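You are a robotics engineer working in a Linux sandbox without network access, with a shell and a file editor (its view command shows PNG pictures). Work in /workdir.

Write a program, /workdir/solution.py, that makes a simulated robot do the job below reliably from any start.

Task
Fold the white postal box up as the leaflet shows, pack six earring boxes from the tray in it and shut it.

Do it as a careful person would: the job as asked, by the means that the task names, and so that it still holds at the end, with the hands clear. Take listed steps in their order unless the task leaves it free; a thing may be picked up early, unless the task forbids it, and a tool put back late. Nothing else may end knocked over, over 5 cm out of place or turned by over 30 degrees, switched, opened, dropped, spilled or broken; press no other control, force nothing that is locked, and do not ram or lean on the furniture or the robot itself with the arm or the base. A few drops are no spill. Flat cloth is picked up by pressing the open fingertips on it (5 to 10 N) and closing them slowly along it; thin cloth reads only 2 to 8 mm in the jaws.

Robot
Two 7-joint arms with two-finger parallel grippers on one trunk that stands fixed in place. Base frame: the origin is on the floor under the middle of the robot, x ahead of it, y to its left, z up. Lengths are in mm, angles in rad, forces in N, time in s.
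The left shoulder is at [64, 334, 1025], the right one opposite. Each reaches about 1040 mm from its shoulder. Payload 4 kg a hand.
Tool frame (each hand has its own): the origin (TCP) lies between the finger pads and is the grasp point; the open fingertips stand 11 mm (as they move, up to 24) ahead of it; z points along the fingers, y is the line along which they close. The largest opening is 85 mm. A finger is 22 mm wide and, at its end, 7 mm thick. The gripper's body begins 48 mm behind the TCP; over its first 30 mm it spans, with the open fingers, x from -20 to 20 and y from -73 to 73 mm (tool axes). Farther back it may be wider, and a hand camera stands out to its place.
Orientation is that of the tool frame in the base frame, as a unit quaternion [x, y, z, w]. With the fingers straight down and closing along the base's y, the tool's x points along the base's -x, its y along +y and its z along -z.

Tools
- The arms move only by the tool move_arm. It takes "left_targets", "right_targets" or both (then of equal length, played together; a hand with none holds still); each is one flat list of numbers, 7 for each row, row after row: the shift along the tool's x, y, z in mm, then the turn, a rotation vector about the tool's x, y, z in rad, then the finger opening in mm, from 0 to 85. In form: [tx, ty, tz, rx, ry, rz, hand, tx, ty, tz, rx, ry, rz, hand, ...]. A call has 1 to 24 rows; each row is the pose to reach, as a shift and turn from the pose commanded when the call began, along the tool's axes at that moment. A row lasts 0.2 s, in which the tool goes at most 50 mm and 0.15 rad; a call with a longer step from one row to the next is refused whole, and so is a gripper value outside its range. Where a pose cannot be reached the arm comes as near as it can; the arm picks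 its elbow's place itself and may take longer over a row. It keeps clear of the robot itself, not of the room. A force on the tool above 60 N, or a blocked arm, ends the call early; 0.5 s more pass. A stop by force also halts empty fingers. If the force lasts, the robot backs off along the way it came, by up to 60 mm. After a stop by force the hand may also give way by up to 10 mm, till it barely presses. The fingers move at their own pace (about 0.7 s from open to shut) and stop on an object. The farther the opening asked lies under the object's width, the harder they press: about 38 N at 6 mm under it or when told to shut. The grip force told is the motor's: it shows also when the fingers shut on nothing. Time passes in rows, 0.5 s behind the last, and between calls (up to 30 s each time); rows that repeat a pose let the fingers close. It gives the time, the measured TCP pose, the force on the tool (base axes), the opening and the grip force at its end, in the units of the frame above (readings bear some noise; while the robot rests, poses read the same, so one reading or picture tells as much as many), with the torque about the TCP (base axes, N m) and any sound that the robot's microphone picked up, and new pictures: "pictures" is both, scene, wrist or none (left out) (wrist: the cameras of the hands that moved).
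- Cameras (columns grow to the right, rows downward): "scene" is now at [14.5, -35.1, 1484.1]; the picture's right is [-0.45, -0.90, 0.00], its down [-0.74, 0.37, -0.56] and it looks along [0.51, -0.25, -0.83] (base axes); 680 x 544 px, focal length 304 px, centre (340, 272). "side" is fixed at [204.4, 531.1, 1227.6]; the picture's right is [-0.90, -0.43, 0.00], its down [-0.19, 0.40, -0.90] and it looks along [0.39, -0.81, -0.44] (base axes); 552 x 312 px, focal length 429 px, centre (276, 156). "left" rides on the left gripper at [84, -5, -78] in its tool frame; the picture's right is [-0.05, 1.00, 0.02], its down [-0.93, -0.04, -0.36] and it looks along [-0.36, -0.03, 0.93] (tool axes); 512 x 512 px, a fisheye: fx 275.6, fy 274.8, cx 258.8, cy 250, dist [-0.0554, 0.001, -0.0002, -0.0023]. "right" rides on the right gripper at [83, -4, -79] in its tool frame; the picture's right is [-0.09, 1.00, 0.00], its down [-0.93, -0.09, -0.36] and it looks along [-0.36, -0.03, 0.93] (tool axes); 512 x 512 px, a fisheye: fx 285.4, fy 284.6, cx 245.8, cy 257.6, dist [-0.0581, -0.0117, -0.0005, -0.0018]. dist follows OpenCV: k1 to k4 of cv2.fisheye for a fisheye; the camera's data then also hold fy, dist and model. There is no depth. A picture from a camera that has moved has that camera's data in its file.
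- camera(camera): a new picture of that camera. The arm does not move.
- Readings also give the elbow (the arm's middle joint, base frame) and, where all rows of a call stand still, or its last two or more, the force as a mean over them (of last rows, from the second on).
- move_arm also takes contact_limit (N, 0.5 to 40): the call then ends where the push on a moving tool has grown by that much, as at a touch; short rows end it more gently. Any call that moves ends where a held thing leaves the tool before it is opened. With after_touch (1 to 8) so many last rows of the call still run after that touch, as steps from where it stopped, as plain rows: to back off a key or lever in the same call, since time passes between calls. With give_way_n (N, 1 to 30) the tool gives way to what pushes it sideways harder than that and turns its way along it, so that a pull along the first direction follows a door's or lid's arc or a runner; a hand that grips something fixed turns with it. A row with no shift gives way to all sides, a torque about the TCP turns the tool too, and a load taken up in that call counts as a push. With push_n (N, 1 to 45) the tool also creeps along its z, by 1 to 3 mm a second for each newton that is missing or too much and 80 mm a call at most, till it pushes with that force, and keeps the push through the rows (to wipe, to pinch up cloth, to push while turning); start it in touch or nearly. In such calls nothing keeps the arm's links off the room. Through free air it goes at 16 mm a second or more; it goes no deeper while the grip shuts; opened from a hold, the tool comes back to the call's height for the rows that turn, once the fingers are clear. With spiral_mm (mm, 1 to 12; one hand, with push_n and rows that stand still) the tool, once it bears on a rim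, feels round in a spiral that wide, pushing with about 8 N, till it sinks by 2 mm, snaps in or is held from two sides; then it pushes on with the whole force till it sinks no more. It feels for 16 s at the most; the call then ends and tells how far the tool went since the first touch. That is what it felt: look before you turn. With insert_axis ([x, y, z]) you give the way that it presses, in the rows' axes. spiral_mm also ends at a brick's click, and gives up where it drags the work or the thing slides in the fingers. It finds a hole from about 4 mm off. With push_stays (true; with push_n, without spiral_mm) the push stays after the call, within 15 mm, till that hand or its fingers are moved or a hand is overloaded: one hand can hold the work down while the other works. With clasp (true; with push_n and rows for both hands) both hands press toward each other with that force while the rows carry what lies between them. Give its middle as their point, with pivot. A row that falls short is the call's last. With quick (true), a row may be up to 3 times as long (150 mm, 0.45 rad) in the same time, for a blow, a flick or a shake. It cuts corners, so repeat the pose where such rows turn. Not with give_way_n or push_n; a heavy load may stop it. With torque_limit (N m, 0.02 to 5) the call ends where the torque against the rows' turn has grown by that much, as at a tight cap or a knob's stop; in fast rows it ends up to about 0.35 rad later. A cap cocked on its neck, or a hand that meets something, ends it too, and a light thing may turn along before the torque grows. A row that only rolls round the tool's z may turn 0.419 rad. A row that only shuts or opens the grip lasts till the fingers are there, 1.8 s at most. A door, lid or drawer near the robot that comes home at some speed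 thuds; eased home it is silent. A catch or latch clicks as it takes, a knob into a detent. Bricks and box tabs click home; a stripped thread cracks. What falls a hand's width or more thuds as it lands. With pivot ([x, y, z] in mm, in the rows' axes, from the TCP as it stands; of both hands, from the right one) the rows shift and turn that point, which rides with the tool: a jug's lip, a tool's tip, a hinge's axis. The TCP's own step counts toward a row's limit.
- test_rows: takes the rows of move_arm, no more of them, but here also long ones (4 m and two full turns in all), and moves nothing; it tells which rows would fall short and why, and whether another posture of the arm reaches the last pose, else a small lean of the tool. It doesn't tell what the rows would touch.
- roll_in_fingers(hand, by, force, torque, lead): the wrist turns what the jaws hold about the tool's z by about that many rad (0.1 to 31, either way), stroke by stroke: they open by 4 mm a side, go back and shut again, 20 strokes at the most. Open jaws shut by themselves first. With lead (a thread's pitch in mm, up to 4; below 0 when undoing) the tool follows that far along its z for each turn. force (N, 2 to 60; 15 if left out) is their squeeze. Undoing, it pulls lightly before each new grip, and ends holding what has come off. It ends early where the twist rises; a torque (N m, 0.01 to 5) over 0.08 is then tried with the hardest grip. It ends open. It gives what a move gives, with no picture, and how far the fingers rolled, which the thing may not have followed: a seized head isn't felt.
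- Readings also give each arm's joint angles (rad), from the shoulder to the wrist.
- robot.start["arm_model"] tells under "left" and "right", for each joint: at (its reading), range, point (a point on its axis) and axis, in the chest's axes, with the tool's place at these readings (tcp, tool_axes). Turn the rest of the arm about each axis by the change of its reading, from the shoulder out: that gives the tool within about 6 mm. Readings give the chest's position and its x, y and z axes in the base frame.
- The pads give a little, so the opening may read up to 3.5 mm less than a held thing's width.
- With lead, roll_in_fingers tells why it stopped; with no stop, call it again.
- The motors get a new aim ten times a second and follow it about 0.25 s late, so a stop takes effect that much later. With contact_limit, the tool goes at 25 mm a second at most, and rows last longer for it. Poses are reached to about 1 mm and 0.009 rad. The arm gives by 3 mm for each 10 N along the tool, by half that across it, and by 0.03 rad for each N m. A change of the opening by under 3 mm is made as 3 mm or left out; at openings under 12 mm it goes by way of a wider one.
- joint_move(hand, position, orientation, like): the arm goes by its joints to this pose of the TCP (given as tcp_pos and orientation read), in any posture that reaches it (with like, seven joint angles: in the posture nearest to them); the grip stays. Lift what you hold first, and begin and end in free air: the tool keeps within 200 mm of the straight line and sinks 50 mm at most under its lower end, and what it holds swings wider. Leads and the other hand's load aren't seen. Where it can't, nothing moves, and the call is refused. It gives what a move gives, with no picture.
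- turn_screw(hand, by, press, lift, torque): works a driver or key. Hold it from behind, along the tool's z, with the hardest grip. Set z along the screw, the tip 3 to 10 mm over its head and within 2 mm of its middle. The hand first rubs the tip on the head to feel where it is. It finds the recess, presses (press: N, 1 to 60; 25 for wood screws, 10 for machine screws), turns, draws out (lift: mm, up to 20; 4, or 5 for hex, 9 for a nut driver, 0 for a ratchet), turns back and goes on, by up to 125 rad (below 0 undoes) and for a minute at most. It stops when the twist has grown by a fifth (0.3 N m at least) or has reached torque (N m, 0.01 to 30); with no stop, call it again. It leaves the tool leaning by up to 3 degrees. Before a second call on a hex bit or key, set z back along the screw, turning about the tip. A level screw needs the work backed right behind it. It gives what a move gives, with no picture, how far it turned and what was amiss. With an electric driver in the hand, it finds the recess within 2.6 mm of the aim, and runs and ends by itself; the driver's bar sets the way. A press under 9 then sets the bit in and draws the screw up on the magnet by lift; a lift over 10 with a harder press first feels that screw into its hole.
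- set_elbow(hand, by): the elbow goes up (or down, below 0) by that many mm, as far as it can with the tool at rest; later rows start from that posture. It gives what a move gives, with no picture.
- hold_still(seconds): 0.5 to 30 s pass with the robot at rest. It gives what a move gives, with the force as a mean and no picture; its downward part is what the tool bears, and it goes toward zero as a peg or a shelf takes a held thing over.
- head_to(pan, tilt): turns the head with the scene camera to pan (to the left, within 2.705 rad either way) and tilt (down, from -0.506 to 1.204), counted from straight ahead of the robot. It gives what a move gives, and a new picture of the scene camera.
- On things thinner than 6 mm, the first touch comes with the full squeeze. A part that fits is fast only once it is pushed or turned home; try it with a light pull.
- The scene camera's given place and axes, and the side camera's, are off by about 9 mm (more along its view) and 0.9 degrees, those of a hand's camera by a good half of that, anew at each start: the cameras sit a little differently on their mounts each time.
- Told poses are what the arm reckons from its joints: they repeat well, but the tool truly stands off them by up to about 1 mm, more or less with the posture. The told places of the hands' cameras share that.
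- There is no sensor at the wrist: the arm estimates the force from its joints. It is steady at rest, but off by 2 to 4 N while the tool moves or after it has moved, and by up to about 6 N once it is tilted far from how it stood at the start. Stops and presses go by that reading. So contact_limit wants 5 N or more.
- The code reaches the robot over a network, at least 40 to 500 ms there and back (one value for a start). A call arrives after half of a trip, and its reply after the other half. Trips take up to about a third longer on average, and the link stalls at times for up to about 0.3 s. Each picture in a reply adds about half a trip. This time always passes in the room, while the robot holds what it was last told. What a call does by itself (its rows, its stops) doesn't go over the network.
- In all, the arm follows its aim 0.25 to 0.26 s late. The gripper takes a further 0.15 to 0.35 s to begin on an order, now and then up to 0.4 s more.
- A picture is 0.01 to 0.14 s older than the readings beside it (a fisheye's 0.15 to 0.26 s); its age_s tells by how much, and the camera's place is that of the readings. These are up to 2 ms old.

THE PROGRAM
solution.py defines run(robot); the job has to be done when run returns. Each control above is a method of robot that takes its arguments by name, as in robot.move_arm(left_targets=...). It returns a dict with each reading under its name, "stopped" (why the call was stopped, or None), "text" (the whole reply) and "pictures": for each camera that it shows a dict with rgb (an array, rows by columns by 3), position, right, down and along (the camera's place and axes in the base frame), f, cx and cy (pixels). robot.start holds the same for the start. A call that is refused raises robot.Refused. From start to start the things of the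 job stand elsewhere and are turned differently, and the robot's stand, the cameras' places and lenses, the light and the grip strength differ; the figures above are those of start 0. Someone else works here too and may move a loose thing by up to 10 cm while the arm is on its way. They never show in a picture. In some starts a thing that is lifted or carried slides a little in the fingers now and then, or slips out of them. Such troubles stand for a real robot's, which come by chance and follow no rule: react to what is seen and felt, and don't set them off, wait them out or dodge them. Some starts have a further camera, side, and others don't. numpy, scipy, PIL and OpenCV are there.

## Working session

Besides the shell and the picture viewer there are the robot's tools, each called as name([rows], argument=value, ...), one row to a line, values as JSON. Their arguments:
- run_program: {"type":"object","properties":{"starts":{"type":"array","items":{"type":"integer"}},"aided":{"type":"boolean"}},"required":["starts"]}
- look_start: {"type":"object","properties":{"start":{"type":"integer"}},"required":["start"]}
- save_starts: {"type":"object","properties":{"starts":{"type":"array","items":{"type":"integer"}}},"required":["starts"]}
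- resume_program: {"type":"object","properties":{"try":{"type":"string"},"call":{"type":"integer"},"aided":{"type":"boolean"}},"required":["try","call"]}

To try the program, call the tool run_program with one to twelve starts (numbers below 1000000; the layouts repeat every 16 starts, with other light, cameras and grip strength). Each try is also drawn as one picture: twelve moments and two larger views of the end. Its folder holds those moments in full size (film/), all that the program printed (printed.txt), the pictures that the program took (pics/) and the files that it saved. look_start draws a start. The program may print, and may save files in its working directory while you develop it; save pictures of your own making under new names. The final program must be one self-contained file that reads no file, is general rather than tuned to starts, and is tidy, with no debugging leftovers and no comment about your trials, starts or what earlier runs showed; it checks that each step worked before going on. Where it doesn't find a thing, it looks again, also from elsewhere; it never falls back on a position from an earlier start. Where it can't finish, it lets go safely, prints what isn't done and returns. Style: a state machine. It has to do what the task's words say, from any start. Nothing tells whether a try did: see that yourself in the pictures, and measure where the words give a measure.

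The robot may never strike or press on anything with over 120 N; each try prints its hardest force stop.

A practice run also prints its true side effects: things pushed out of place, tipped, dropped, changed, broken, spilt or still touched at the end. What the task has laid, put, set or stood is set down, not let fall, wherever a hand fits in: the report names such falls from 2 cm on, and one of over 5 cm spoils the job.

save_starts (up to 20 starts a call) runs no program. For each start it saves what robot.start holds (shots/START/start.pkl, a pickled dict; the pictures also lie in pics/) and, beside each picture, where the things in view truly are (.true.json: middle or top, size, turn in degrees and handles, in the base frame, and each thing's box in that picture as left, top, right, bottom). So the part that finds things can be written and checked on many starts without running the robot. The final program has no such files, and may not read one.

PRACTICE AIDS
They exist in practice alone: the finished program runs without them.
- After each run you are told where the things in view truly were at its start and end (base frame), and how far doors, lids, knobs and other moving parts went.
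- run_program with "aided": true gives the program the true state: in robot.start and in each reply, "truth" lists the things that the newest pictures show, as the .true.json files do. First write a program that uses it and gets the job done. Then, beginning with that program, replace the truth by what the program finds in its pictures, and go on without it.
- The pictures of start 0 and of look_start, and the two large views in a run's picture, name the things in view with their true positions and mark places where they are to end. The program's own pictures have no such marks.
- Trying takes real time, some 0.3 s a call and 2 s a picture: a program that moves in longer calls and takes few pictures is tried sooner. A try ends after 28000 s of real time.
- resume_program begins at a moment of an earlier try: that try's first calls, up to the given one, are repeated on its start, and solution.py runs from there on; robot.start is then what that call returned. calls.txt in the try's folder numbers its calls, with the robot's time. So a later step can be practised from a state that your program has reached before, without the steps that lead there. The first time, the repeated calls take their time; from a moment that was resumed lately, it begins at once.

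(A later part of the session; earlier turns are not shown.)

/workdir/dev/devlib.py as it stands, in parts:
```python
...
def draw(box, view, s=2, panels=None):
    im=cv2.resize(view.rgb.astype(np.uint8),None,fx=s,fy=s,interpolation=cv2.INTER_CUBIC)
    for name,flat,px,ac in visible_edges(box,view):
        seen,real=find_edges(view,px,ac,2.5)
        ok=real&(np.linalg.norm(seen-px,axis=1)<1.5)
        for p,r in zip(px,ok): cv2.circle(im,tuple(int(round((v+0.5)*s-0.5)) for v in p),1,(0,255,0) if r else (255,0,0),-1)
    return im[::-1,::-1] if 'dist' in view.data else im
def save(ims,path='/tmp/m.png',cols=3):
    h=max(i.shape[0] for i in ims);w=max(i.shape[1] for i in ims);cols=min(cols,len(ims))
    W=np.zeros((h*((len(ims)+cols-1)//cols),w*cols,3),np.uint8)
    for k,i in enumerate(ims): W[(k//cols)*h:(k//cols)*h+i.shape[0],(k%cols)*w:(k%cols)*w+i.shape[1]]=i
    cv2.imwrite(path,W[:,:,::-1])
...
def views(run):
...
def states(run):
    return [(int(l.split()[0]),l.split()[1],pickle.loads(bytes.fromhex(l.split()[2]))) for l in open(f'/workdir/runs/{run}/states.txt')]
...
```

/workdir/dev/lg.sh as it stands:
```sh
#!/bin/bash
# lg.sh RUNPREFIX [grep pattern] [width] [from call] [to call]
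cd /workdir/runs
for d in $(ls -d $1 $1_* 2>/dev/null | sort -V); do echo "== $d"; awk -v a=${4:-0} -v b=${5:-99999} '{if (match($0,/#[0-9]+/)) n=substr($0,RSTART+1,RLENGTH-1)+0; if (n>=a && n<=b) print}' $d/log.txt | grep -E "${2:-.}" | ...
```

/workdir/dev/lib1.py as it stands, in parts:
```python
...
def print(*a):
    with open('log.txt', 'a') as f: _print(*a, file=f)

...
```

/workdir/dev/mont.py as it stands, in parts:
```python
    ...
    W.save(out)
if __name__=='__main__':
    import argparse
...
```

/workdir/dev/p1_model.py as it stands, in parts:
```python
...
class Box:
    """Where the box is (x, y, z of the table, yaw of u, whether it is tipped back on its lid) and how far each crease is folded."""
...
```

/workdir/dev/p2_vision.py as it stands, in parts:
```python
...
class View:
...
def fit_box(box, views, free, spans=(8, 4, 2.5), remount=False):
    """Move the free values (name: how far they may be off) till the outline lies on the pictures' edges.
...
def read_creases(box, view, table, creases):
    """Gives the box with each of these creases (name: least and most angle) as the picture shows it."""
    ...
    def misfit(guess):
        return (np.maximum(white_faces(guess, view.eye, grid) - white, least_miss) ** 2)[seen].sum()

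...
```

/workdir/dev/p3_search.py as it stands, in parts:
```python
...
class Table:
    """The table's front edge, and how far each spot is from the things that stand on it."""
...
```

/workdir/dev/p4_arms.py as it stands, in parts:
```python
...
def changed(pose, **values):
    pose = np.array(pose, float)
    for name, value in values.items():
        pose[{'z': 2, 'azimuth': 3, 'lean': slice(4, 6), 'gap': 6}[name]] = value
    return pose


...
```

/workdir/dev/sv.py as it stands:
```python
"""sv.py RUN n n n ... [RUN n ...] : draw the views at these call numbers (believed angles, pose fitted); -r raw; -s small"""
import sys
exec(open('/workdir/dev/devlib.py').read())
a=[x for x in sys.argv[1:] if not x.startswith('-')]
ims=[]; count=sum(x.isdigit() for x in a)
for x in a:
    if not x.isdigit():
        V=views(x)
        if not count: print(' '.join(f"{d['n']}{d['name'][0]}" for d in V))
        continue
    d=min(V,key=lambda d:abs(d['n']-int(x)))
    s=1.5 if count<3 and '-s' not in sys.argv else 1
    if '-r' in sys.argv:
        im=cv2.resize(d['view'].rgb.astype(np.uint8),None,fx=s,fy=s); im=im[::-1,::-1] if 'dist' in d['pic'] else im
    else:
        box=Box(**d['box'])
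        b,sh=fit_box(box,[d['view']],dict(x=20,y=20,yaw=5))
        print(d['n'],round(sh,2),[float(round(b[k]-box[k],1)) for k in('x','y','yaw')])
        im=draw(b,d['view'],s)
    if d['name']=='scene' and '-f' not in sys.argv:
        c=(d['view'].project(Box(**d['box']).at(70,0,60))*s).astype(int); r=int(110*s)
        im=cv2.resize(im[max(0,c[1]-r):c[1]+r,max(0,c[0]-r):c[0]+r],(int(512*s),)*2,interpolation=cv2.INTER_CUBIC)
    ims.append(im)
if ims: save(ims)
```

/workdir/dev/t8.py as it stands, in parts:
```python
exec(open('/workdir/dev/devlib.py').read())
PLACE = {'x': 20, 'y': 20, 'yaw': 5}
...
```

run_program(starts=[6,0,2,9,10,11,12,13,15], aided=true)

```text
start 6: the program ran to its end; ended at 1116 s after 563 calls; force stops 0; side effects: none; picture: runs/051_start6/film.png
truly, at the start (base frame, mm): white postal box middle [444.0, -15.0, 736.0], turned -102.0 degrees; earring box middle [650.0, -321.0, 747.0], turned -96.0 degrees; white postal box inside top [446.0, -16.0, 738.0], turned -102.0 degrees; earring box middle [577.0, -262.0, 747.0], turned -82.0 degrees; earring box middle [653.0, -251.0, 747.0], turned -142.0 degrees; earring box middle [497.0, -304.0, 747.0], turned 122.0 degrees; earring box middle [526.0, -367.0, 747.0], turned -119.0 degrees; earring box middle [594.0, -353.0, 747.0], turned 123.0 degrees; white postal box front wall middle [358.0, 3.0, 736.0], turned to -0.0 degrees (shut 90.0, open 0.0); white postal box wall top middle [337.0, 7.0, 736.0], turned to -0.0 degrees (shut 90.0, open 0.0); white postal box inner wall middle [316.0, 12.0, 736.0], turned to 0.0 degrees (shut 90.0, open 0.0); white postal box left front ear middle [380.0, 110.0, 736.0], turned to 0.0 degrees (shut 90.0, open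 0.0); white postal box left side middle [467.0, 92.0, 736.0], turned to 0.0 degrees (shut 90.0, open 0.0); white postal box right front ear middle [335.0, -105.0, 736.0], turned to 0.0 degrees (shut 90.0, open 0.0); white postal box right side middle [422.0, -123.0, 736.0], turned to 0.0 degrees (shut 90.0, open 0.0); white postal box back wall middle [530.0, -33.0, 736.0], turned to -0.0 degrees (shut 90.0, open 0.0)
truly, at the end (base frame, mm): white postal box middle [444.0, -92.0, 736.0], turned -3.0 degrees; earring box middle [395.0, -62.0, 746.0], turned -94.0 degrees; white postal box inside top [444.0, -90.0, 738.0], turned -3.0 degrees; earring box middle [496.0, -64.0, 746.0], turned -94.0 degrees; earring box middle [393.0, -106.0, 746.0], turned 86.0 degrees; earring box middle [493.0, -113.0, 746.0], turned -3.0 degrees; earring box middle [443.0, -115.0, 746.0], turned -3.0 degrees; earring box middle [445.0, -60.0, 746.0], turned 176.0 degrees; white postal box lid middle [445.0, -85.0, 774.0], turned to 93.1 degrees (shut 90.0, open 0.0); white postal box wall top middle [441.0, -158.0, 773.0], turned to 89.7 degrees (shut 90.0, open 0.0); white postal box lid flap middle [441.0, -149.0, 760.0], turned to 85.8 degrees (shut 90.0, open 0.0); white postal box left lid wing middle [359.0, -83.0, 760.0], turned to 95.8 degrees (shut 90.0, open 0.0); white postal box inner wall middle [441.0, -154.0, 755.0], turned to 89.2 degrees (shut 90.0, open 0.0); white postal box left side middle [354.0, -87.0, 755.0], turned to 92.0 degrees (shut 90.0, open 0.0); white postal box front wall middle [441.0, -161.0, 755.0], turned to 89.2 degrees (shut 90.0, open 0.0); white postal box left front ear middle [373.0, -154.0, 754.0], turned to 89.5 degrees (shut 90.0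, open 0.0)
truly, parts that move: white postal box front wall turns from 90 (shut) to 0 (open) degrees: -0 at the start, -0 to 91.4 on the way, 89.2 at the end; white postal box wall top turns from 90 (shut) to 0 (open) degrees: -0 at the start, -0 to 93.5 on the way, 89.7 at the end; white postal box inner wall turns from 90 (shut) to 0 (open) degrees: 0 at the start, 0 to 108.8 on the way, 89.2 at the end; white postal box left front ear turns from 90 (shut) to 0 (open) degrees: 0 at the start, -66.8 to 163.2 on the way, 89.5 at the end; white postal box left side turns from 90 (shut) to 0 (open) degrees: 0 at the start, 0 to 156.7 on the way, 92 at the end; white postal box right front ear turns from 90 (shut) to 0 (open) degrees: 0 at the start, -69.1 to 162 on the way, 89.5 at the end; white postal box right side turns from 90 (shut) to 0 (open) degrees: 0 at the start, 0 to 157.4 on the way, 90.1 at the end; white postal box back wall turns from 90 (shut) to 0 (open) degrees: -0 at the start, -0.1 to 91.2 on the way, 86.9 at the end
The box is folded, packed with six earring boxes and shut.

start 0: the program ran to its end; ended at 1095 s after 573 calls; force stops 0; side effects: none; picture: runs/051_start0/film.png
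truly, at the start (base frame, mm): white postal box middle [481.0, -141.0, 745.0], turned -109.0 degrees; earring box middle [419.0, -414.0, 756.0], turned 16.0 degrees; white postal box inside top [483.0, -142.0, 747.0], turned -109.0 degrees; earring box middle [565.0, -411.0, 756.0], turned -109.0 degrees; earring box middle [429.0, -353.0, 756.0], turned -92.0 degrees; earring box middle [496.0, -415.0, 756.0], turned -169.0 degrees; earring box middle [501.0, -353.0, 756.0], turned 38.0 degrees; earring box middle [574.0, -339.0, 756.0], turned 87.0 degrees; tray middle [501.0, -389.0, 749.0], turned -90.0 degrees; white postal box front wall middle [398.0, -113.0, 745.0], turned to -0.0 degrees (shut 90.0, open 0.0); white postal box left front ear middle [433.0, -8.0, 745.0], turned to 0.0 degrees (shut 90.0, open 0.0); white postal box left side middle [517.0, -37.0, 745.0], turned to 0.0 degrees (shut 90.0, open 0.0); white postal box wall top middle [378.0, -106.0, 745.0], turned to -0.0 degrees (shut 90.0, open 0.0); white postal box inner wall middle [357.0, -99.0, 745.0], turned to 0.0 degrees (shut 90.0, open 0.0); white postal box back wall middle [564.0, -169.0, 745.0], turned to -0.0 degrees (shut 90.0, open 0.0); white postal box left back ear middle [599.0, -65.0, 745.0], turned to 0.0 degrees (shut 90.0, open 0.0)
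truly, at the end (base frame, mm): white postal box middle [437.0, -113.0, 745.0], turned -1.0 degrees; earring box middle [387.0, -82.0, 755.0], turned -2.0 degrees; white postal box inside top [437.0, -112.0, 747.0], turned -1.0 degrees; earring box middle [488.0, -86.0, 755.0], turned 178.0 degrees; earring box middle [386.0, -129.0, 755.0], turned 178.0 degrees; earring box middle [487.0, -134.0, 755.0], turned -92.0 degrees; earring box middle [438.0, -139.0, 755.0], turned -1.0 degrees; earring box middle [440.0, -81.0, 755.0], turned 178.0 degrees; white postal box lid middle [438.0, -106.0, 780.0], turned to 94.9 degrees (shut 90.0, open 0.0); white postal box wall top middle [436.0, -179.0, 782.0], turned to 86.6 degrees (shut 90.0, open 0.0); white postal box left lid wing middle [352.0, -106.0, 767.0], turned to 97.7 degrees (shut 90.0, open 0.0); white postal box left side middle [347.0, -111.0, 764.0], turned to 92.0 degrees (shut 90.0, open 0.0); white postal box lid flap middle [436.0, -171.0, 765.0], turned to 84.3 degrees (shut 90.0, open 0.0); white postal box inner wall middle [436.0, -176.0, 764.0], turned to 92.3 degrees (shut 90.0, open 0.0); white postal box left front ear middle [368.0, -177.0, 763.0], turned to 89.5 degrees (shut 90.0, open 0.0); white postal box front wall middle [436.0, -183.0, 764.0], turned to 89.2 degrees (shut 90.0, open 0.0)
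truly, parts that move: white postal box front wall turns from 90 (shut) to 0 (open) degrees: -0 at the start, -0 to 91.4 on the way, 89.2 at the end; white postal box left front ear turns from 90 (shut) to 0 (open) degrees: 0 at the start, -68.2 to 160.2 on the way, 89.5 at the end; white postal box left side turns from 90 (shut) to 0 (open) degrees: 0 at the start, 0 to 157.1 on the way, 92 at the end; white postal box wall top turns from 90 (shut) to 0 (open) degrees: -0 at the start, -0 to 94.3 on the way, 86.6 at the end; white postal box inner wall turns from 90 (shut) to 0 (open) degrees: 0 at the start, 0 to 109 on the way, 92.3 at the end; white postal box back wall turns from 90 (shut) to 0 (open) degrees: -0 at the start, -0.1 to 91.2 on the way, 86.8 at the end; white postal box left back ear turns from 90 (shut) to 0 (open) degrees: 0 at the start, -68.2 to 170.6 on the way, 101.4 at the end; white postal box right side turns from 90 (shut) to 0 (open) degrees: 0 at the start, 0 to 150.6 on the way, 90 at the end
The box is folded, packed with six earring boxes and shut.

start 2: the program ran to its end; ended at 1245 s after 590 calls; force stops 0; side effects: none; picture: runs/051_start2/film.png
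truly, at the start (base frame, mm): white postal box middle [430.0, -87.0, 735.0], turned -81.0 degrees; earring box middle [473.0, -246.0, 745.0], turned 84.0 degrees; white postal box inside top [432.0, -87.0, 736.0], turned -81.0 degrees; earring box middle [468.0, -315.0, 745.0], turned 70.0 degrees; earring box middle [388.0, -338.0, 745.0], turned -76.0 degrees; earring box middle [535.0, -316.0, 745.0], turned -29.0 degrees; earring box middle [538.0, -250.0, 745.0], turned -132.0 degrees; earring box middle [403.0, -260.0, 745.0], turned 129.0 degrees; white postal box left side middle [413.0, 22.0, 735.0], turned to 0.0 degrees (shut 90.0, open 0.0); white postal box left front ear middle [326.0, 7.0, 735.0], turned to -0.0 degrees (shut 90.0, open 0.0); white postal box front wall middle [344.0, -101.0, 735.0], turned to 0.0 degrees (shut 90.0, open 0.0); white postal box wall top middle [322.0, -105.0, 735.0], turned to -0.0 degrees (shut 90.0, open 0.0); white postal box left back ear middle [499.0, 35.0, 734.0], turned to 0.0 degrees (shut 90.0, open 0.0); white postal box inner wall middle [301.0, -108.0, 735.0], turned to -0.0 degrees (shut 90.0, open 0.0); white postal box back wall middle [517.0, -73.0, 734.0], turned to -0.0 degrees (shut 90.0, open 0.0); tray middle [469.0, -292.0, 738.0], turned -85.0 degrees
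truly, at the end (base frame, mm): white postal box middle [448.0, -45.0, 734.0], turned -1.0 degrees; earring box middle [397.0, -16.0, 744.0], turned -1.0 degrees; white postal box inside top [448.0, -44.0, 736.0], turned -1.0 degrees; earring box middle [499.0, -18.0, 744.0], turned 89.0 degrees; earring box middle [398.0, -60.0, 744.0], turned 179.0 degrees; earring box middle [497.0, -64.0, 744.0], turned 89.0 degrees; earring box middle [448.0, -69.0, 744.0], turned 0.0 degrees; earring box middle [448.0, -13.0, 744.0], turned -90.0 degrees; white postal box lid middle [448.0, -39.0, 771.0], turned to 92.9 degrees (shut 90.0, open 0.0); white postal box wall top middle [446.0, -111.0, 772.0], turned to 89.4 degrees (shut 90.0, open 0.0); white postal box right lid wing middle [533.0, -43.0, 758.0], turned to 95.3 degrees (shut 90.0, open 0.0); white postal box right side middle [540.0, -47.0, 753.0], turned to 88.9 degrees (shut 90.0, open 0.0); white postal box lid flap middle [447.0, -103.0, 757.0], turned to 86.4 degrees (shut 90.0, open 0.0); white postal box right back ear middle [520.0, 16.0, 753.0], turned to 97.2 degrees (shut 90.0, open 0.0); white postal box back wall middle [449.0, 25.0, 753.0], turned to 87.3 degrees (shut 90.0, open 0.0); white postal box inner wall middle [446.0, -107.0, 753.0], turned to 89.5 degrees (shut 90.0, open 0.0)
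truly, parts that move: white postal box left side turns from 90 (shut) to 0 (open) degrees: 0 at the start, 0 to 157.4 on the way, 90.4 at the end; white postal box left front ear turns from 90 (shut) to 0 (open) degrees: -0 at the start, -69.1 to 160 on the way, 89.5 at the end; white postal box front wall turns from 90 (shut) to 0 (open) degrees: 0 at the start, 0 to 91.3 on the way, 89.1 at the end; white postal box wall top turns from 90 (shut) to 0 (open) degrees: -0 at the start, -0 to 97 on the way, 89.4 at the end; white postal box left back ear turns from 90 (shut) to 0 (open) degrees: 0 at the start, -69 to 171.3 on the way, 102.1 at the end; white postal box inner wall turns from 90 (shut) to 0 (open) degrees: -0 at the start, -0 to 101.4 on the way, 89.5 at the end; white postal box back wall turns from 90 (shut) to 0 (open) degrees: -0 at the start, -0.1 to 91.2 on the way, 87.3 at the end; white postal box right front ear turns from 90 (shut) to 0 (open) degrees: -0 at the start, -37.6 to 158.3 on the way, 89.4 at the end
check_lid: the box is not as expected
The box is folded, packed with six earring boxes and shut.

start 9: the program ran to its end; ended at 1118 s after 565 calls; force stops 0; side effects: none; picture: runs/051_start9/film.png
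truly, at the start (base frame, mm): white postal box middle [399.0, -124.0, 739.0], turned -85.0 degrees; earring box middle [609.0, -399.0, 749.0], turned -91.0 degrees; white postal box inside top [401.0, -124.0, 740.0], turned -85.0 degrees; earring box middle [536.0, -335.0, 749.0], turned -132.0 degrees; earring box middle [605.0, -335.0, 749.0], turned 27.0 degrees; earring box middle [534.0, -401.0, 749.0], turned -85.0 degrees; earring box middle [456.0, -336.0, 749.0], turned -53.0 degrees; earring box middle [473.0, -401.0, 749.0], turned -110.0 degrees; white postal box left side middle [390.0, -14.0, 739.0], turned to 0.0 degrees (shut 90.0, open 0.0); white postal box left front ear middle [302.0, -22.0, 739.0], turned to 0.0 degrees (shut 90.0, open 0.0); white postal box left back ear middle [477.0, -8.0, 739.0], turned to 0.0 degrees (shut 90.0, open 0.0); tray middle [540.0, -371.0, 743.0], turned 97.0 degrees; white postal box front wall middle [312.0, -132.0, 739.0], turned to -0.0 degrees (shut 90.0, open 0.0); white postal box wall top middle [290.0, -134.0, 739.0], turned to -0.0 degrees (shut 90.0, open 0.0); white postal box back wall middle [487.0, -117.0, 739.0], turned to -0.0 degrees (shut 90.0, open 0.0); white postal box inner wall middle [269.0, -135.0, 739.0], turned to -0.0 degrees (shut 90.0, open 0.0)
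truly, at the end (base frame, mm): white postal box middle [443.0, -84.0, 739.0], turned 0.0 degrees; earring box middle [393.0, -55.0, 748.0], turned 180.0 degrees; white postal box inside top [443.0, -82.0, 740.0], turned 0.0 degrees; earring box middle [493.0, -56.0, 748.0], turned -90.0 degrees; earring box middle [393.0, -101.0, 748.0], turned -180.0 degrees; earring box middle [492.0, -100.0, 748.0], turned -90.0 degrees; earring box middle [441.0, -106.0, 748.0], turned 90.0 degrees; earring box middle [443.0, -51.0, 748.0], turned 0.0 degrees; white postal box lid middle [443.0, -76.0, 777.0], turned to 92.5 degrees (shut 90.0, open 0.0); white postal box wall top middle [443.0, -150.0, 776.0], turned to 88.1 degrees (shut 90.0, open 0.0); white postal box lid flap middle [443.0, -141.0, 764.0], turned to 86.2 degrees (shut 90.0, open 0.0); white postal box left lid wing middle [357.0, -79.0, 764.0], turned to 96.7 degrees (shut 90.0, open 0.0); white postal box inner wall middle [443.0, -146.0, 758.0], turned to 90.8 degrees (shut 90.0, open 0.0); white postal box front wall middle [443.0, -153.0, 757.0], turned to 89.1 degrees (shut 90.0, open 0.0); white postal box left side middle [351.0, -84.0, 757.0], turned to 90.3 degrees (shut 90.0, open 0.0); white postal box left front ear middle [374.0, -150.0, 757.0], turned to 89.5 degrees (shut 90.0, open 0.0)
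truly, parts that move: white postal box left side turns from 90 (shut) to 0 (open) degrees: 0 at the start, 0 to 157.4 on the way, 90.3 at the end; white postal box left front ear turns from 90 (shut) to 0 (open) degrees: 0 at the start, -69.1 to 162 on the way, 89.5 at the end; white postal box left back ear turns from 90 (shut) to 0 (open) degrees: 0 at the start, -69 to 168.8 on the way, 100.3 at the end; white postal box front wall turns from 90 (shut) to 0 (open) degrees: -0 at the start, -0 to 91.4 on the way, 89.1 at the end; white postal box wall top turns from 90 (shut) to 0 (open) degrees: -0 at the start, -0 to 98.4 on the way, 88.1 at the end; white postal box back wall turns from 90 (shut) to 0 (open) degrees: -0 at the start, -0.2 to 91.1 on the way, 88.4 at the end; white postal box inner wall turns from 90 (shut) to 0 (open) degrees: -0 at the start, -0 to 108.8 on the way, 90.8 at the end; white postal box right side turns from 90 (shut) to 0 (open) degrees: 0 at the start, 0 to 147.2 on the way, 88.8 at the end
The box is folded, packed with six earring boxes and shut.

start 10: the program ran to its end; ended at 1173 s after 584 calls; force stops 0; side effects: none; picture: runs/051_start10/film.png
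truly, at the start (base frame, mm): white postal box middle [464.0, -1.0, 736.0], turned -97.0 degrees; earring box middle [616.0, -268.0, 746.0], turned 30.0 degrees; white postal box inside top [465.0, -1.0, 737.0], turned -97.0 degrees; earring box middle [453.0, -209.0, 746.0], turned -98.0 degrees; earring box middle [524.0, -275.0, 746.0], turned -109.0 degrees; earring box middle [456.0, -270.0, 746.0], turned 163.0 degrees; earring box middle [545.0, -211.0, 746.0], turned 162.0 degrees; earring box middle [621.0, -201.0, 746.0], turned 23.0 degrees; white postal box front wall middle [376.0, 10.0, 736.0], turned to -0.0 degrees (shut 90.0, open 0.0); white postal box wall top middle [355.0, 12.0, 736.0], turned to -0.0 degrees (shut 90.0, open 0.0); white postal box inner wall middle [333.0, 15.0, 736.0], turned to 0.0 degrees (shut 90.0, open 0.0); white postal box left front ear middle [389.0, 119.0, 736.0], turned to 0.0 degrees (shut 90.0, open 0.0); white postal box right front ear middle [362.0, -99.0, 736.0], turned to 0.0 degrees (shut 90.0, open 0.0); white postal box left side middle [477.0, 108.0, 736.0], turned to 0.0 degrees (shut 90.0, open 0.0); white postal box right side middle [450.0, -111.0, 736.0], turned to 0.0 degrees (shut 90.0, open 0.0); white postal box back wall middle [551.0, -12.0, 736.0], turned to -0.0 degrees (shut 90.0, open 0.0)
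truly, at the end (base frame, mm): white postal box middle [453.0, -34.0, 736.0], turned -1.0 degrees; earring box middle [403.0, -4.0, 745.0], turned -91.0 degrees; white postal box inside top [453.0, -32.0, 737.0], turned -1.0 degrees; earring box middle [504.0, -5.0, 745.0], turned 179.0 degrees; earring box middle [403.0, -47.0, 745.0], turned -92.0 degrees; earring box middle [502.0, -51.0, 745.0], turned -91.0 degrees; earring box middle [453.0, -58.0, 745.0], turned 0.0 degrees; earring box middle [453.0, -1.0, 745.0], turned 179.0 degrees; white postal box lid middle [453.0, -26.0, 773.0], turned to 94.1 degrees (shut 90.0, open 0.0); white postal box wall top middle [452.0, -100.0, 773.0], turned to 86.2 degrees (shut 90.0, open 0.0); white postal box lid flap middle [453.0, -91.0, 758.0], turned to 84.9 degrees (shut 90.0, open 0.0); white postal box inner wall middle [452.0, -96.0, 755.0], turned to 92.6 degrees (shut 90.0, open 0.0); white postal box front wall middle [452.0, -103.0, 755.0], turned to 89.1 degrees (shut 90.0, open 0.0); white postal box left lid wing middle [368.0, -27.0, 759.0], turned to 96.4 degrees (shut 90.0, open 0.0); white postal box back wall middle [454.0, 37.0, 755.0], turned to 86.2 degrees (shut 90.0, open 0.0); white postal box right lid wing middle [539.0, -30.0, 759.0], turned to 94.6 degrees (shut 90.0, open 0.0)
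truly, parts that move: white postal box front wall turns from 90 (shut) to 0 (open) degrees: -0 at the start, -0 to 91.2 on the way, 89.1 at the end; white postal box wall top turns from 90 (shut) to 0 (open) degrees: -0 at the start, -0 to 94 on the way, 86.2 at the end; white postal box inner wall turns from 90 (shut) to 0 (open) degrees: 0 at the start, 0 to 109 on the way, 92.6 at the end; white postal box left front ear turns from 90 (shut) to 0 (open) degrees: 0 at the start, -66.2 to 158.8 on the way, 89.5 at the end; white postal box right front ear turns from 90 (shut) to 0 (open) degrees: 0 at the start, -33.2 to 156.4 on the way, 89.4 at the end; white postal box left side turns from 90 (shut) to 0 (open) degrees: 0 at the start, 0 to 156.5 on the way, 89.9 at the end; white postal box right side turns from 90 (shut) to 0 (open) degrees: 0 at the start, 0 to 147.5 on the way, 88.6 at the end; white postal box back wall turns from 90 (shut) to 0 (open) degrees: -0 at the start, -0 to 91.2 on the way, 86.2 at the end
pick_case: the earring box has moved
The box is folded, packed with six earring boxes and shut.

start 11: the program ran to its end; ended at 1273 s after 667 calls; force stops 0; side effects: none; picture: runs/051_start11/film.png
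truly, at the start (base frame, mm): white postal box middle [438.0, -64.0, 737.0], turned -100.0 degrees; earring box middle [524.0, -306.0, 747.0], turned 114.0 degrees; white postal box inside top [440.0, -64.0, 738.0], turned -100.0 degrees; earring box middle [584.0, -312.0, 747.0], turned 103.0 degrees; earring box middle [441.0, -307.0, 747.0], turned -178.0 degrees; earring box middle [519.0, -384.0, 747.0], turned 54.0 degrees; earring box middle [454.0, -374.0, 747.0], turned -73.0 degrees; earring box middle [591.0, -388.0, 747.0], turned -140.0 degrees; white postal box front wall middle [351.0, -48.0, 737.0], turned to -0.0 degrees (shut 90.0, open 0.0); white postal box wall top middle [330.0, -45.0, 737.0], turned to -0.0 degrees (shut 90.0, open 0.0); white postal box inner wall middle [309.0, -41.0, 737.0], turned to 0.0 degrees (shut 90.0, open 0.0); white postal box left front ear middle [370.0, 60.0, 737.0], turned to 0.0 degrees (shut 90.0, open 0.0); white postal box left side middle [457.0, 44.0, 737.0], turned to 0.0 degrees (shut 90.0, open 0.0); white postal box right front ear middle [331.0, -156.0, 737.0], turned to 0.0 degrees (shut 90.0, open 0.0); white postal box right side middle [418.0, -172.0, 737.0], turned to 0.0 degrees (shut 90.0, open 0.0); white postal box back wall middle [524.0, -79.0, 737.0], turned to -0.0 degrees (shut 90.0, open 0.0)
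truly, at the end (base frame, mm): white postal box middle [449.0, -89.0, 737.0], turned 0.0 degrees; earring box middle [398.0, -62.0, 746.0], turned -90.0 degrees; white postal box inside top [449.0, -87.0, 738.0], turned 0.0 degrees; earring box middle [497.0, -60.0, 746.0], turned -179.0 degrees; earring box middle [447.0, -58.0, 746.0], turned 0.0 degrees; earring box middle [398.0, -106.0, 746.0], turned 0.0 degrees; earring box middle [500.0, -107.0, 746.0], turned 90.0 degrees; earring box middle [448.0, -112.0, 746.0], turned -89.0 degrees; white postal box lid middle [449.0, -82.0, 774.0], turned to 93.6 degrees (shut 90.0, open 0.0); white postal box wall top middle [450.0, -155.0, 774.0], turned to 88.1 degrees (shut 90.0, open 0.0); white postal box lid flap middle [450.0, -147.0, 760.0], turned to 85.4 degrees (shut 90.0, open 0.0); white postal box inner wall middle [450.0, -151.0, 756.0], turned to 90.8 degrees (shut 90.0, open 0.0); white postal box right lid wing middle [535.0, -84.0, 760.0], turned to 95.1 degrees (shut 90.0, open 0.0); white postal box front wall middle [450.0, -158.0, 756.0], turned to 89.1 degrees (shut 90.0, open 0.0); white postal box back wall middle [449.0, -19.0, 756.0], turned to 86.4 degrees (shut 90.0, open 0.0); white postal box right side middle [541.0, -89.0, 756.0], turned to 88.9 degrees (shut 90.0, open 0.0)
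truly, parts that move: white postal box front wall turns from 90 (shut) to 0 (open) degrees: -0 at the start, -0 to 91.2 on the way, 89.1 at the end; white postal box wall top turns from 90 (shut) to 0 (open) degrees: -0 at the start, -0 to 89.4 on the way, 88.1 at the end; white postal box inner wall turns from 90 (shut) to 0 (open) degrees: 0 at the start, 0 to 108.2 on the way, 90.8 at the end; white postal box left front ear turns from 90 (shut) to 0 (open) degrees: 0 at the start, -68.7 to 159.6 on the way, 89.5 at the end; white postal box left side turns from 90 (shut) to 0 (open) degrees: 0 at the start, 0 to 157.3 on the way, 90.1 at the end; white postal box right front ear turns from 90 (shut) to 0 (open) degrees: 0 at the start, -29 to 157.5 on the way, 89.4 at the end; white postal box right side turns from 90 (shut) to 0 (open) degrees: 0 at the start, 0 to 146.6 on the way, 88.9 at the end; white postal box back wall turns from 90 (shut) to 0 (open) degrees: -0 at the start, -0.1 to 91.3 on the way, 86.4 at the end
place_case: the earring box has slipped out
place_case: the box has moved
place_case: the box has moved
The box is folded, packed with six earring boxes and shut.

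start 12: the program ran to its end; ended at 638 s after 293 calls; force stops 0; side effects: none; picture: runs/051_start12/film.png
truly, at the start (base frame, mm): white postal box middle [526.0, -14.0, 751.0], turned 19.0 degrees; earring box middle [522.0, -250.0, 762.0], turned -159.0 degrees; white postal box inside top [526.0, -12.0, 753.0], turned 19.0 degrees; earring box middle [611.0, -219.0, 762.0], turned 90.0 degrees; earring box middle [601.0, -306.0, 762.0], turned -92.0 degrees; earring box middle [543.0, -316.0, 762.0], turned -19.0 degrees; earring box middle [460.0, -258.0, 762.0], turned -140.0 degrees; earring box middle [471.0, -337.0, 762.0], turned 160.0 degrees; tray middle [537.0, -281.0, 755.0], turned -80.0 degrees; white postal box back wall middle [498.0, 69.0, 751.0], turned to -0.0 degrees (shut 90.0, open 0.0); white postal box right side middle [631.0, 21.0, 751.0], turned to 0.0 degrees (shut 90.0, open 0.0); white postal box right back ear middle [603.0, 103.0, 751.0], turned to 0.0 degrees (shut 90.0, open 0.0); white postal box front wall middle [554.0, -97.0, 751.0], turned to -0.0 degrees (shut 90.0, open 0.0); white postal box left side middle [422.0, -49.0, 751.0], turned to 0.0 degrees (shut 90.0, open 0.0); white postal box wall top middle [561.0, -118.0, 751.0], turned to -0.0 degrees (shut 90.0, open 0.0); white postal box right front ear middle [658.0, -63.0, 751.0], turned to 0.0 degrees (shut 90.0, open 0.0)
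truly, at the end (base frame, mm): white postal box middle [426.0, -27.0, 751.0], turned -6.0 degrees; earring box middle [522.0, -250.0, 762.0], turned -159.0 degrees; white postal box inside top [426.0, -26.0, 753.0], turned -6.0 degrees; earring box middle [611.0, -219.0, 762.0], turned 90.0 degrees; earring box middle [601.0, -306.0, 762.0], turned -92.0 degrees; earring box middle [543.0, -316.0, 762.0], turned -19.0 degrees; earring box middle [460.0, -258.0, 762.0], turned -140.0 degrees; earring box middle [471.0, -337.0, 762.0], turned 160.0 degrees; grooved roller middle [390.0, 392.0, 778.0], turned -86.0 degrees; plain roller middle [459.0, 406.0, 778.0], turned -86.0 degrees; pressure screw middle [539.0, 407.0, 778.0], turned -86.0 degrees; hand wheel middle [583.0, 321.0, 807.0], turned 94.0 degrees; pressure screw middle [600.0, 411.0, 778.0], turned -86.0 degrees; tray middle [537.0, -281.0, 755.0], turned -80.0 degrees; white postal box lid flap middle [451.0, 220.0, 751.0], turned to 0.0 degrees (shut 90.0, open 0.0); bridge nut middle [345.0, 572.0, 757.0], turned -86.0 degrees
truly, parts that move: white postal box back wall turns from 90 (shut) to 0 (open) degrees: -0 at the start, -0 to 0.1 on the way, 0 at the end; white postal box right side turns from 90 (shut) to 0 (open) degrees: 0 at the start, 0 to 147.1 on the way, 87.5 at the end; white postal box right back ear turns from 90 (shut) to 0 (open) degrees: 0 at the start, -31.4 to 0.2 on the way, -14.4 at the end; white postal box front wall turns from 90 (shut) to 0 (open) degrees: -0 at the start, -0 to 0.1 on the way, 0.1 at the end; white postal box left side turns from 90 (shut) to 0 (open) degrees: 0 at the start, 0 to 157.6 on the way, 89.8 at the end; white postal box wall top turns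 from 90 (shut) to 0 (open) degrees: -0 at the start, -0 to -0 on the way, -0 at the end; white postal box right front ear turns from 90 (shut) to 0 (open) degrees: 0 at the start, -31.5 to 156 on the way, 91.5 at the end; white postal box lid flap turns from 90 (shut) to 0 (open) degrees: 0 at the start, 0 to 0 on the way, 0 at the end
fold_front_ears: the left front ear stands at 14 degrees
fold_front_ears: the left front ear stands at 13 degrees
fold_front_ears: the left front ear stands at 14 degrees
fold_front_ears: the left front ear stands at 13 degrees
fold_front_ears: the left front ear stands at 13 degrees
Not done: fold front ears, raise front, roll front, lock front, fold back ears, raise back, fold far wing, fold near wing, fold tuck, pick case, place case, shut lid, check lid. 0 of six earring boxes are packed.

start 13: the program ran to its end; ended at 1139 s after 611 calls; force stops 0; side effects: none; picture: runs/051_start13/film.png
truly, at the start (base frame, mm): white postal box middle [483.0, -16.0, 747.0], turned -7.0 degrees; earring box middle [680.0, -316.0, 757.0], turned -23.0 degrees; white postal box inside top [483.0, -14.0, 748.0], turned -7.0 degrees; earring box middle [532.0, -260.0, 757.0], turned -170.0 degrees; earring box middle [638.0, -377.0, 757.0], turned 102.0 degrees; earring box middle [525.0, -316.0, 757.0], turned -83.0 degrees; earring box middle [619.0, -286.0, 757.0], turned 42.0 degrees; earring box middle [572.0, -352.0, 757.0], turned -32.0 degrees; white postal box left side middle [374.0, -2.0, 747.0], turned to 0.0 degrees (shut 90.0, open 0.0); white postal box left back ear middle [385.0, 84.0, 747.0], turned to 0.0 degrees (shut 90.0, open 0.0); white postal box left front ear middle [363.0, -90.0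, 747.0], turned to 0.0 degrees (shut 90.0, open 0.0); white postal box back wall middle [494.0, 71.0, 747.0], turned to -0.0 degrees (shut 90.0, open 0.0); white postal box left lid wing middle [405.0, 168.0, 747.0], turned to 0.0 degrees (shut 90.0, open 0.0); white postal box front wall middle [472.0, -103.0, 747.0], turned to -0.0 degrees (shut 90.0, open 0.0); white postal box lid middle [505.0, 153.0, 747.0], turned to -0.0 degrees (shut 90.0, open 0.0); white postal box wall top middle [469.0, -125.0, 747.0], turned to -0.0 degrees (shut 90.0, open 0.0)
truly, at the end (base frame, mm): white postal box middle [452.0, -69.0, 747.0], turned 1.0 degrees; earring box middle [400.0, -43.0, 756.0], turned -90.0 degrees; white postal box inside top [452.0, -67.0, 748.0], turned 1.0 degrees; earring box middle [501.0, -41.0, 756.0], turned 90.0 degrees; earring box middle [401.0, -84.0, 756.0], turned 0.0 degrees; earring box middle [500.0, -85.0, 756.0], turned -89.0 degrees; earring box middle [452.0, -94.0, 756.0], turned -179.0 degrees; earring box middle [453.0, -37.0, 756.0], turned 0.0 degrees; white postal box lid middle [452.0, -62.0, 783.0], turned to 93.8 degrees (shut 90.0, open 0.0); white postal box wall top middle [452.0, -135.0, 784.0], turned to 87.3 degrees (shut 90.0, open 0.0); white postal box lid flap middle [452.0, -127.0, 769.0], turned to 85.4 degrees (shut 90.0, open 0.0); white postal box inner wall middle [452.0, -131.0, 766.0], turned to 91.6 degrees (shut 90.0, open 0.0); white postal box front wall middle [452.0, -138.0, 766.0], turned to 89.1 degrees (shut 90.0, open 0.0); white postal box right lid wing middle [537.0, -63.0, 770.0], turned to 94.9 degrees (shut 90.0, open 0.0); white postal box right front ear middle [521.0, -134.0, 766.0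], turned to 89.4 degrees (shut 90.0, open 0.0); white postal box right side middle [543.0, -68.0, 766.0], turned to 89.0 degrees (shut 90.0, open 0.0)
truly, parts that move: white postal box left side turns from 90 (shut) to 0 (open) degrees: 0 at the start, 0 to 157.9 on the way, 90.2 at the end; white postal box left back ear turns from 90 (shut) to 0 (open) degrees: 0 at the start, -70.8 to 169.3 on the way, 100.6 at the end; white postal box left front ear turns from 90 (shut) to 0 (open) degrees: 0 at the start, -70.8 to 163.2 on the way, 89.5 at the end; white postal box back wall turns from 90 (shut) to 0 (open) degrees: -0 at the start, -0.1 to 91.2 on the way, 87 at the end; white postal box left lid wing turns from 90 (shut) to 0 (open) degrees: 0 at the start, 0 to 161.4 on the way, 96.4 at the end; white postal box front wall turns from 90 (shut) to 0 (open) degrees: -0 at the start, -0 to 91.2 on the way, 89.1 at the end; white postal box lid turns from 90 (shut) to 0 (open) degrees: -0 at the start, -0 to 93.8 on the way, 93.8 at the end; white postal box wall top turns from 90 (shut) to 0 (open) degrees: -0 at the start, -0 to 98.1 on the way, 87.3 at the end
pick_case: the earring box is not between the fingers
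check_lid: the box is not as expected
The box is folded, packed with six earring boxes and shut.

start 15: the program ran to its end; ended at 1277 s after 587 calls; force stops 0; side effects: none; picture: runs/051_start15/film.png
truly, at the start (base frame, mm): white postal box middle [435.0, 22.0, 749.0], turned -40.0 degrees; earring box middle [477.0, -218.0, 760.0], turned 115.0 degrees; white postal box inside top [436.0, 23.0, 751.0], turned -40.0 degrees; earring box middle [611.0, -289.0, 760.0], turned 38.0 degrees; earring box middle [532.0, -298.0, 760.0], turned 164.0 degrees; earring box middle [467.0, -283.0, 760.0], turned -119.0 degrees; earring box middle [546.0, -224.0, 760.0], turned -74.0 degrees; earring box middle [608.0, -222.0, 760.0], turned -31.0 degrees; white postal box front wall middle [379.0, -46.0, 749.0], turned to -0.0 degrees (shut 90.0, open 0.0); white postal box wall top middle [365.0, -62.0, 749.0], turned to -0.0 degrees (shut 90.0, open 0.0); white postal box inner wall middle [351.0, -79.0, 749.0], turned to 0.0 degrees (shut 90.0, open 0.0); white postal box left front ear middle [294.0, 24.0, 749.0], turned to 0.0 degrees (shut 90.0, open 0.0); white postal box left side middle [350.0, 92.0, 749.0], turned to 0.0 degrees (shut 90.0, open 0.0); white postal box back wall middle [491.0, 90.0, 749.0], turned to -0.0 degrees (shut 90.0, open 0.0); white postal box right front ear middle [463.0, -116.0, 749.0], turned to 0.0 degrees (shut 90.0, open 0.0); white postal box right side middle [520.0, -48.0, 749.0], turned to 0.0 degrees (shut 90.0, open 0.0)
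truly, at the end (base frame, mm): white postal box middle [455.0, -47.0, 749.0], turned 0.0 degrees; earring box middle [405.0, -20.0, 759.0], turned 90.0 degrees; white postal box inside top [455.0, -45.0, 751.0], turned 0.0 degrees; earring box middle [506.0, -18.0, 759.0], turned -90.0 degrees; earring box middle [405.0, -63.0, 759.0], turned -91.0 degrees; earring box middle [505.0, -63.0, 759.0], turned 1.0 degrees; earring box middle [455.0, -72.0, 759.0], turned -89.0 degrees; earring box middle [457.0, -16.0, 759.0], turned -90.0 degrees; white postal box lid middle [455.0, -40.0, 787.0], turned to 93.5 degrees (shut 90.0, open 0.0); white postal box wall top middle [456.0, -113.0, 787.0], turned to 89.1 degrees (shut 90.0, open 0.0); white postal box lid flap middle [456.0, -105.0, 773.0], turned to 85.4 degrees (shut 90.0, open 0.0); white postal box right lid wing middle [541.0, -42.0, 773.0], turned to 95.5 degrees (shut 90.0, open 0.0); white postal box inner wall middle [456.0, -109.0, 768.0], turned to 89.8 degrees (shut 90.0, open 0.0); white postal box back wall middle [455.0, 23.0, 768.0], turned to 86.2 degrees (shut 90.0, open 0.0); white postal box front wall middle [456.0, -116.0, 768.0], turned to 89.1 degrees (shut 90.0, open 0.0); white postal box right side middle [546.0, -47.0, 768.0], turned to 91.7 degrees (shut 90.0, open 0.0)
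truly, parts that move: white postal box front wall turns from 90 (shut) to 0 (open) degrees: -0 at the start, -0 to 91.4 on the way, 89.1 at the end; white postal box wall top turns from 90 (shut) to 0 (open) degrees: -0 at the start, -0 to 93.1 on the way, 89.1 at the end; white postal box inner wall turns from 90 (shut) to 0 (open) degrees: 0 at the start, 0 to 102.4 on the way, 89.8 at the end; white postal box left front ear turns from 90 (shut) to 0 (open) degrees: 0 at the start, -67.5 to 160.6 on the way, 89.5 at the end; white postal box left side turns from 90 (shut) to 0 (open) degrees: 0 at the start, 0 to 156.9 on the way, 90 at the end; white postal box back wall turns from 90 (shut) to 0 (open) degrees: -0 at the start, -0.2 to 91.2 on the way, 86.2 at the end; white postal box right front ear turns from 90 (shut) to 0 (open) degrees: 0 at the start, -60.4 to 159.7 on the way, 89.5 at the end; white postal box right side turns from 90 (shut) to 0 (open) degrees: 0 at the start, 0 to 154.7 on the way, 91.7 at the end
The box is folded, packed with six earring boxes and shut.
```

```bash
cd /workdir/dev; ./lg.sh 051_start12 'STATE|room|slid|pinch|side |lift|top|rest|inspect|nudged|note' 190 20 142 | sed -E 's/ f=\[[^]]*\]//'; python3 sv.py 051_start12 | cut -c1-200
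```

```text
== 051_start12
#35 STATE name=fold_first_side ERR -0.7,0.3,-0.9
#38 side side=left hand=right ERR -0.7,0.3,-0.9
#53 lift | r [-18.4 124 30.1] e=[-5.2 -1 0.8] g=49.2 || {ls=54.4}
#54 top | r [-17.6 78 18.8] e=[-6.8 -0.8 6.7] g=50 || {x=528 ls=145.9 lfe=-23.8 lbe=-23.8}
#56 rest | r [-18.9 125.5 29.8] e=[0.5 0.3 0.2] g=49.2 || {y=-16 ls=93.7 lfe=-38.9 lbe=-38.9}
#63 inspect shares=[np.float64(0.81)] angles={ls=94 lfe=7 lbe=-41} ERR -2.1,2.7,-0.9
#63 STATE name=fold_second_side ERR -0.2,0.7,-0.4
#67 room now=5044.6 best=23.7 goal=[425 -20 85] ERR -0.2,0.7,-0.4
#74 pinch | l [0.5 91.7 11.6] e=[-0.4 0.4 -0.4] g=3 || {ls=90}
#75 slid | l [0.4 91.4 12 ] e=[0.2 0.4 -0.5] g=3 || {x=425 y=-20 yaw=85}
#80 inspect shares=[np.float64(0.68)] angles={} ERR 0,0,0
#80 side side=right hand=left ERR 0.3,-0.3,-0.4
#95 lift | l [20.9 -122.2 30.3] e=[3.5 0.6 1 ] g=50.3 || {y=-19 yaw=86 rs=58}
#96 top | l [19.8 -78.5 21.4] e=[7.2 -0.8 9.3] g=50.7 || {rs=141.7 rbe=-13.6 rfe=-13.6}
#98 rest | l [20.2 -125.8 29.3] e=[-0.2 0.3 -0.3] g=50 || {rs=87.3 rbe=-14.5 rfe=-14.5}
#104 inspect shares=[np.float64(0.67)] angles={rs=86 rfe=-13 rbe=-14} ERR -0.1,-0.6,-1.6
#104 STATE name=fold_front_ears ERR -0.3,0.5,-0.8
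#108 room now=22.6 best=3.1 goal=[450 -15 90] ERR -0.3,0.5,-0.8
#121 ear top | r [-52.4 72.2 15 ] e=[0.8 0.2 1 ] g=0 || {lfe=161.3 ls=82.3}
#123 ear rest | r [-95.4 73.8 14.8] e=[0.8 0.4 0.8] g=0 || {lfe=95.9}
#128 nudged | r [-37.4 91.3 14.9] e=[0.3 0.6 0.9] g=20
#132 ear top | r [-52.4 -72.8 14 ] e=[-0.1 0.4 0 ] g=0 || {rfe=156 rs=80.1}
#134 ear rest | r [-95.9 -74.2 14.2] e=[-0.4 0 0.2] g=0 || {rfe=91.6 rs=77.8}
#139 nudged | r [-38.5 -91.6 14.5] e=[0.1 -0.5 0.5] g=20 || {y=-21 rs=87.5}
5s 9l 12l 15l 23r 26r 29r 35s 38s 42l 63r 67s 71l 80l 85r 104l 108s 112l 145r 149s 152s 156l 182r 186s 189s 193l 219r 223s 226s 230l 256r 260s 263s 267l 292r
```

```bash
cd /workdir/dev; ./lg.sh 051_start12 'inspect|ear top|ear rest' 190 140 222 | sed -E 's/ f=\[[^]]*\]//'; cat > t9.py <<'EOF'
import sys,zlib
exec(open('/workdir/dev/devlib.py').read())
PLACE = {'x': 20, 'y': 20, 'yaw': 5}
def table_of(run,n):
    S=[s for s in states(run) if s[0]>=n][0][2]
    t=Table.__new__(Table); t.edge=S['edge']; return t
if __name__=='__main__':
  run=sys.argv[1]; n=int(sys.argv[2]); name=sys.argv[3]
  d=min(views(run),key=lambda d:abs(d['n']-n)); box=Box(**d['box']); v=d['view']
  box,_=fit_box(box,[v],PLACE,spans=(16,8,4))
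  b=read_creases(box,v,table_of(run,n),{name:(-45,115)})
  print(b[name],[(a,int(read_creases.misfit(b.changed({name:a}))-read_creases.misfit(b))) for a in range(-45,116,10)])
  w,f=read_creases.debug
  save([draw(box,v,1.1),(np.dstack([w,f,f])*255).astype(np.uint8)[:, :]])
EOF
python3 t9.py 051_start12 145 'left front ear'
```

```text
== 051_start12
#145 inspect shares=[np.float64(0.77)] angles={ls=89 rs=86.2 lfe=14 rfe=92.2} ERR -0.8,2.1,0
#165 ear top | r [-51.6 72.6 14.2] e=[0.5 1.1 0.2] g=0 || {y=-22 lfe=164 ls=83.9}
#167 ear rest | r [-95.3 74.9 14.4] e=[-0.3 0.6 0.4] g=0 || {lfe=97.8 ls=82.6}
#182 inspect shares=[np.float64(0.76)] angles={ls=89.6 rs=86.1 lfe=13 rfe=91.6} ERR -0.4,1.6,-0.1
#201 ear top | r [-53.2 72 13.8] e=[0.9 -0.5 -0.2] g=0 || {lfe=163 ls=84.6}
#203 ear rest | r [-96.9 73.7 13.9] e=[0.8 -1.1 -0.1] g=0 || {y=-24 lfe=97.8}
#219 inspect shares=[np.float64(0.69)] angles={ls=89.1 rs=86.2 lfe=14 rfe=91.4} ERR -0.5,1.7,-0.3
10.0 [(-45, 6), (-35, 5), (-25, 10), (-15, 18), (-5, 17), (5, 8), (15, 15), (25, 34), (35, 49), (45, 56), (55, 62), (65, 65), (75, 68), (85, 64), (95, 10), (105, 62), (115, 71)]
```

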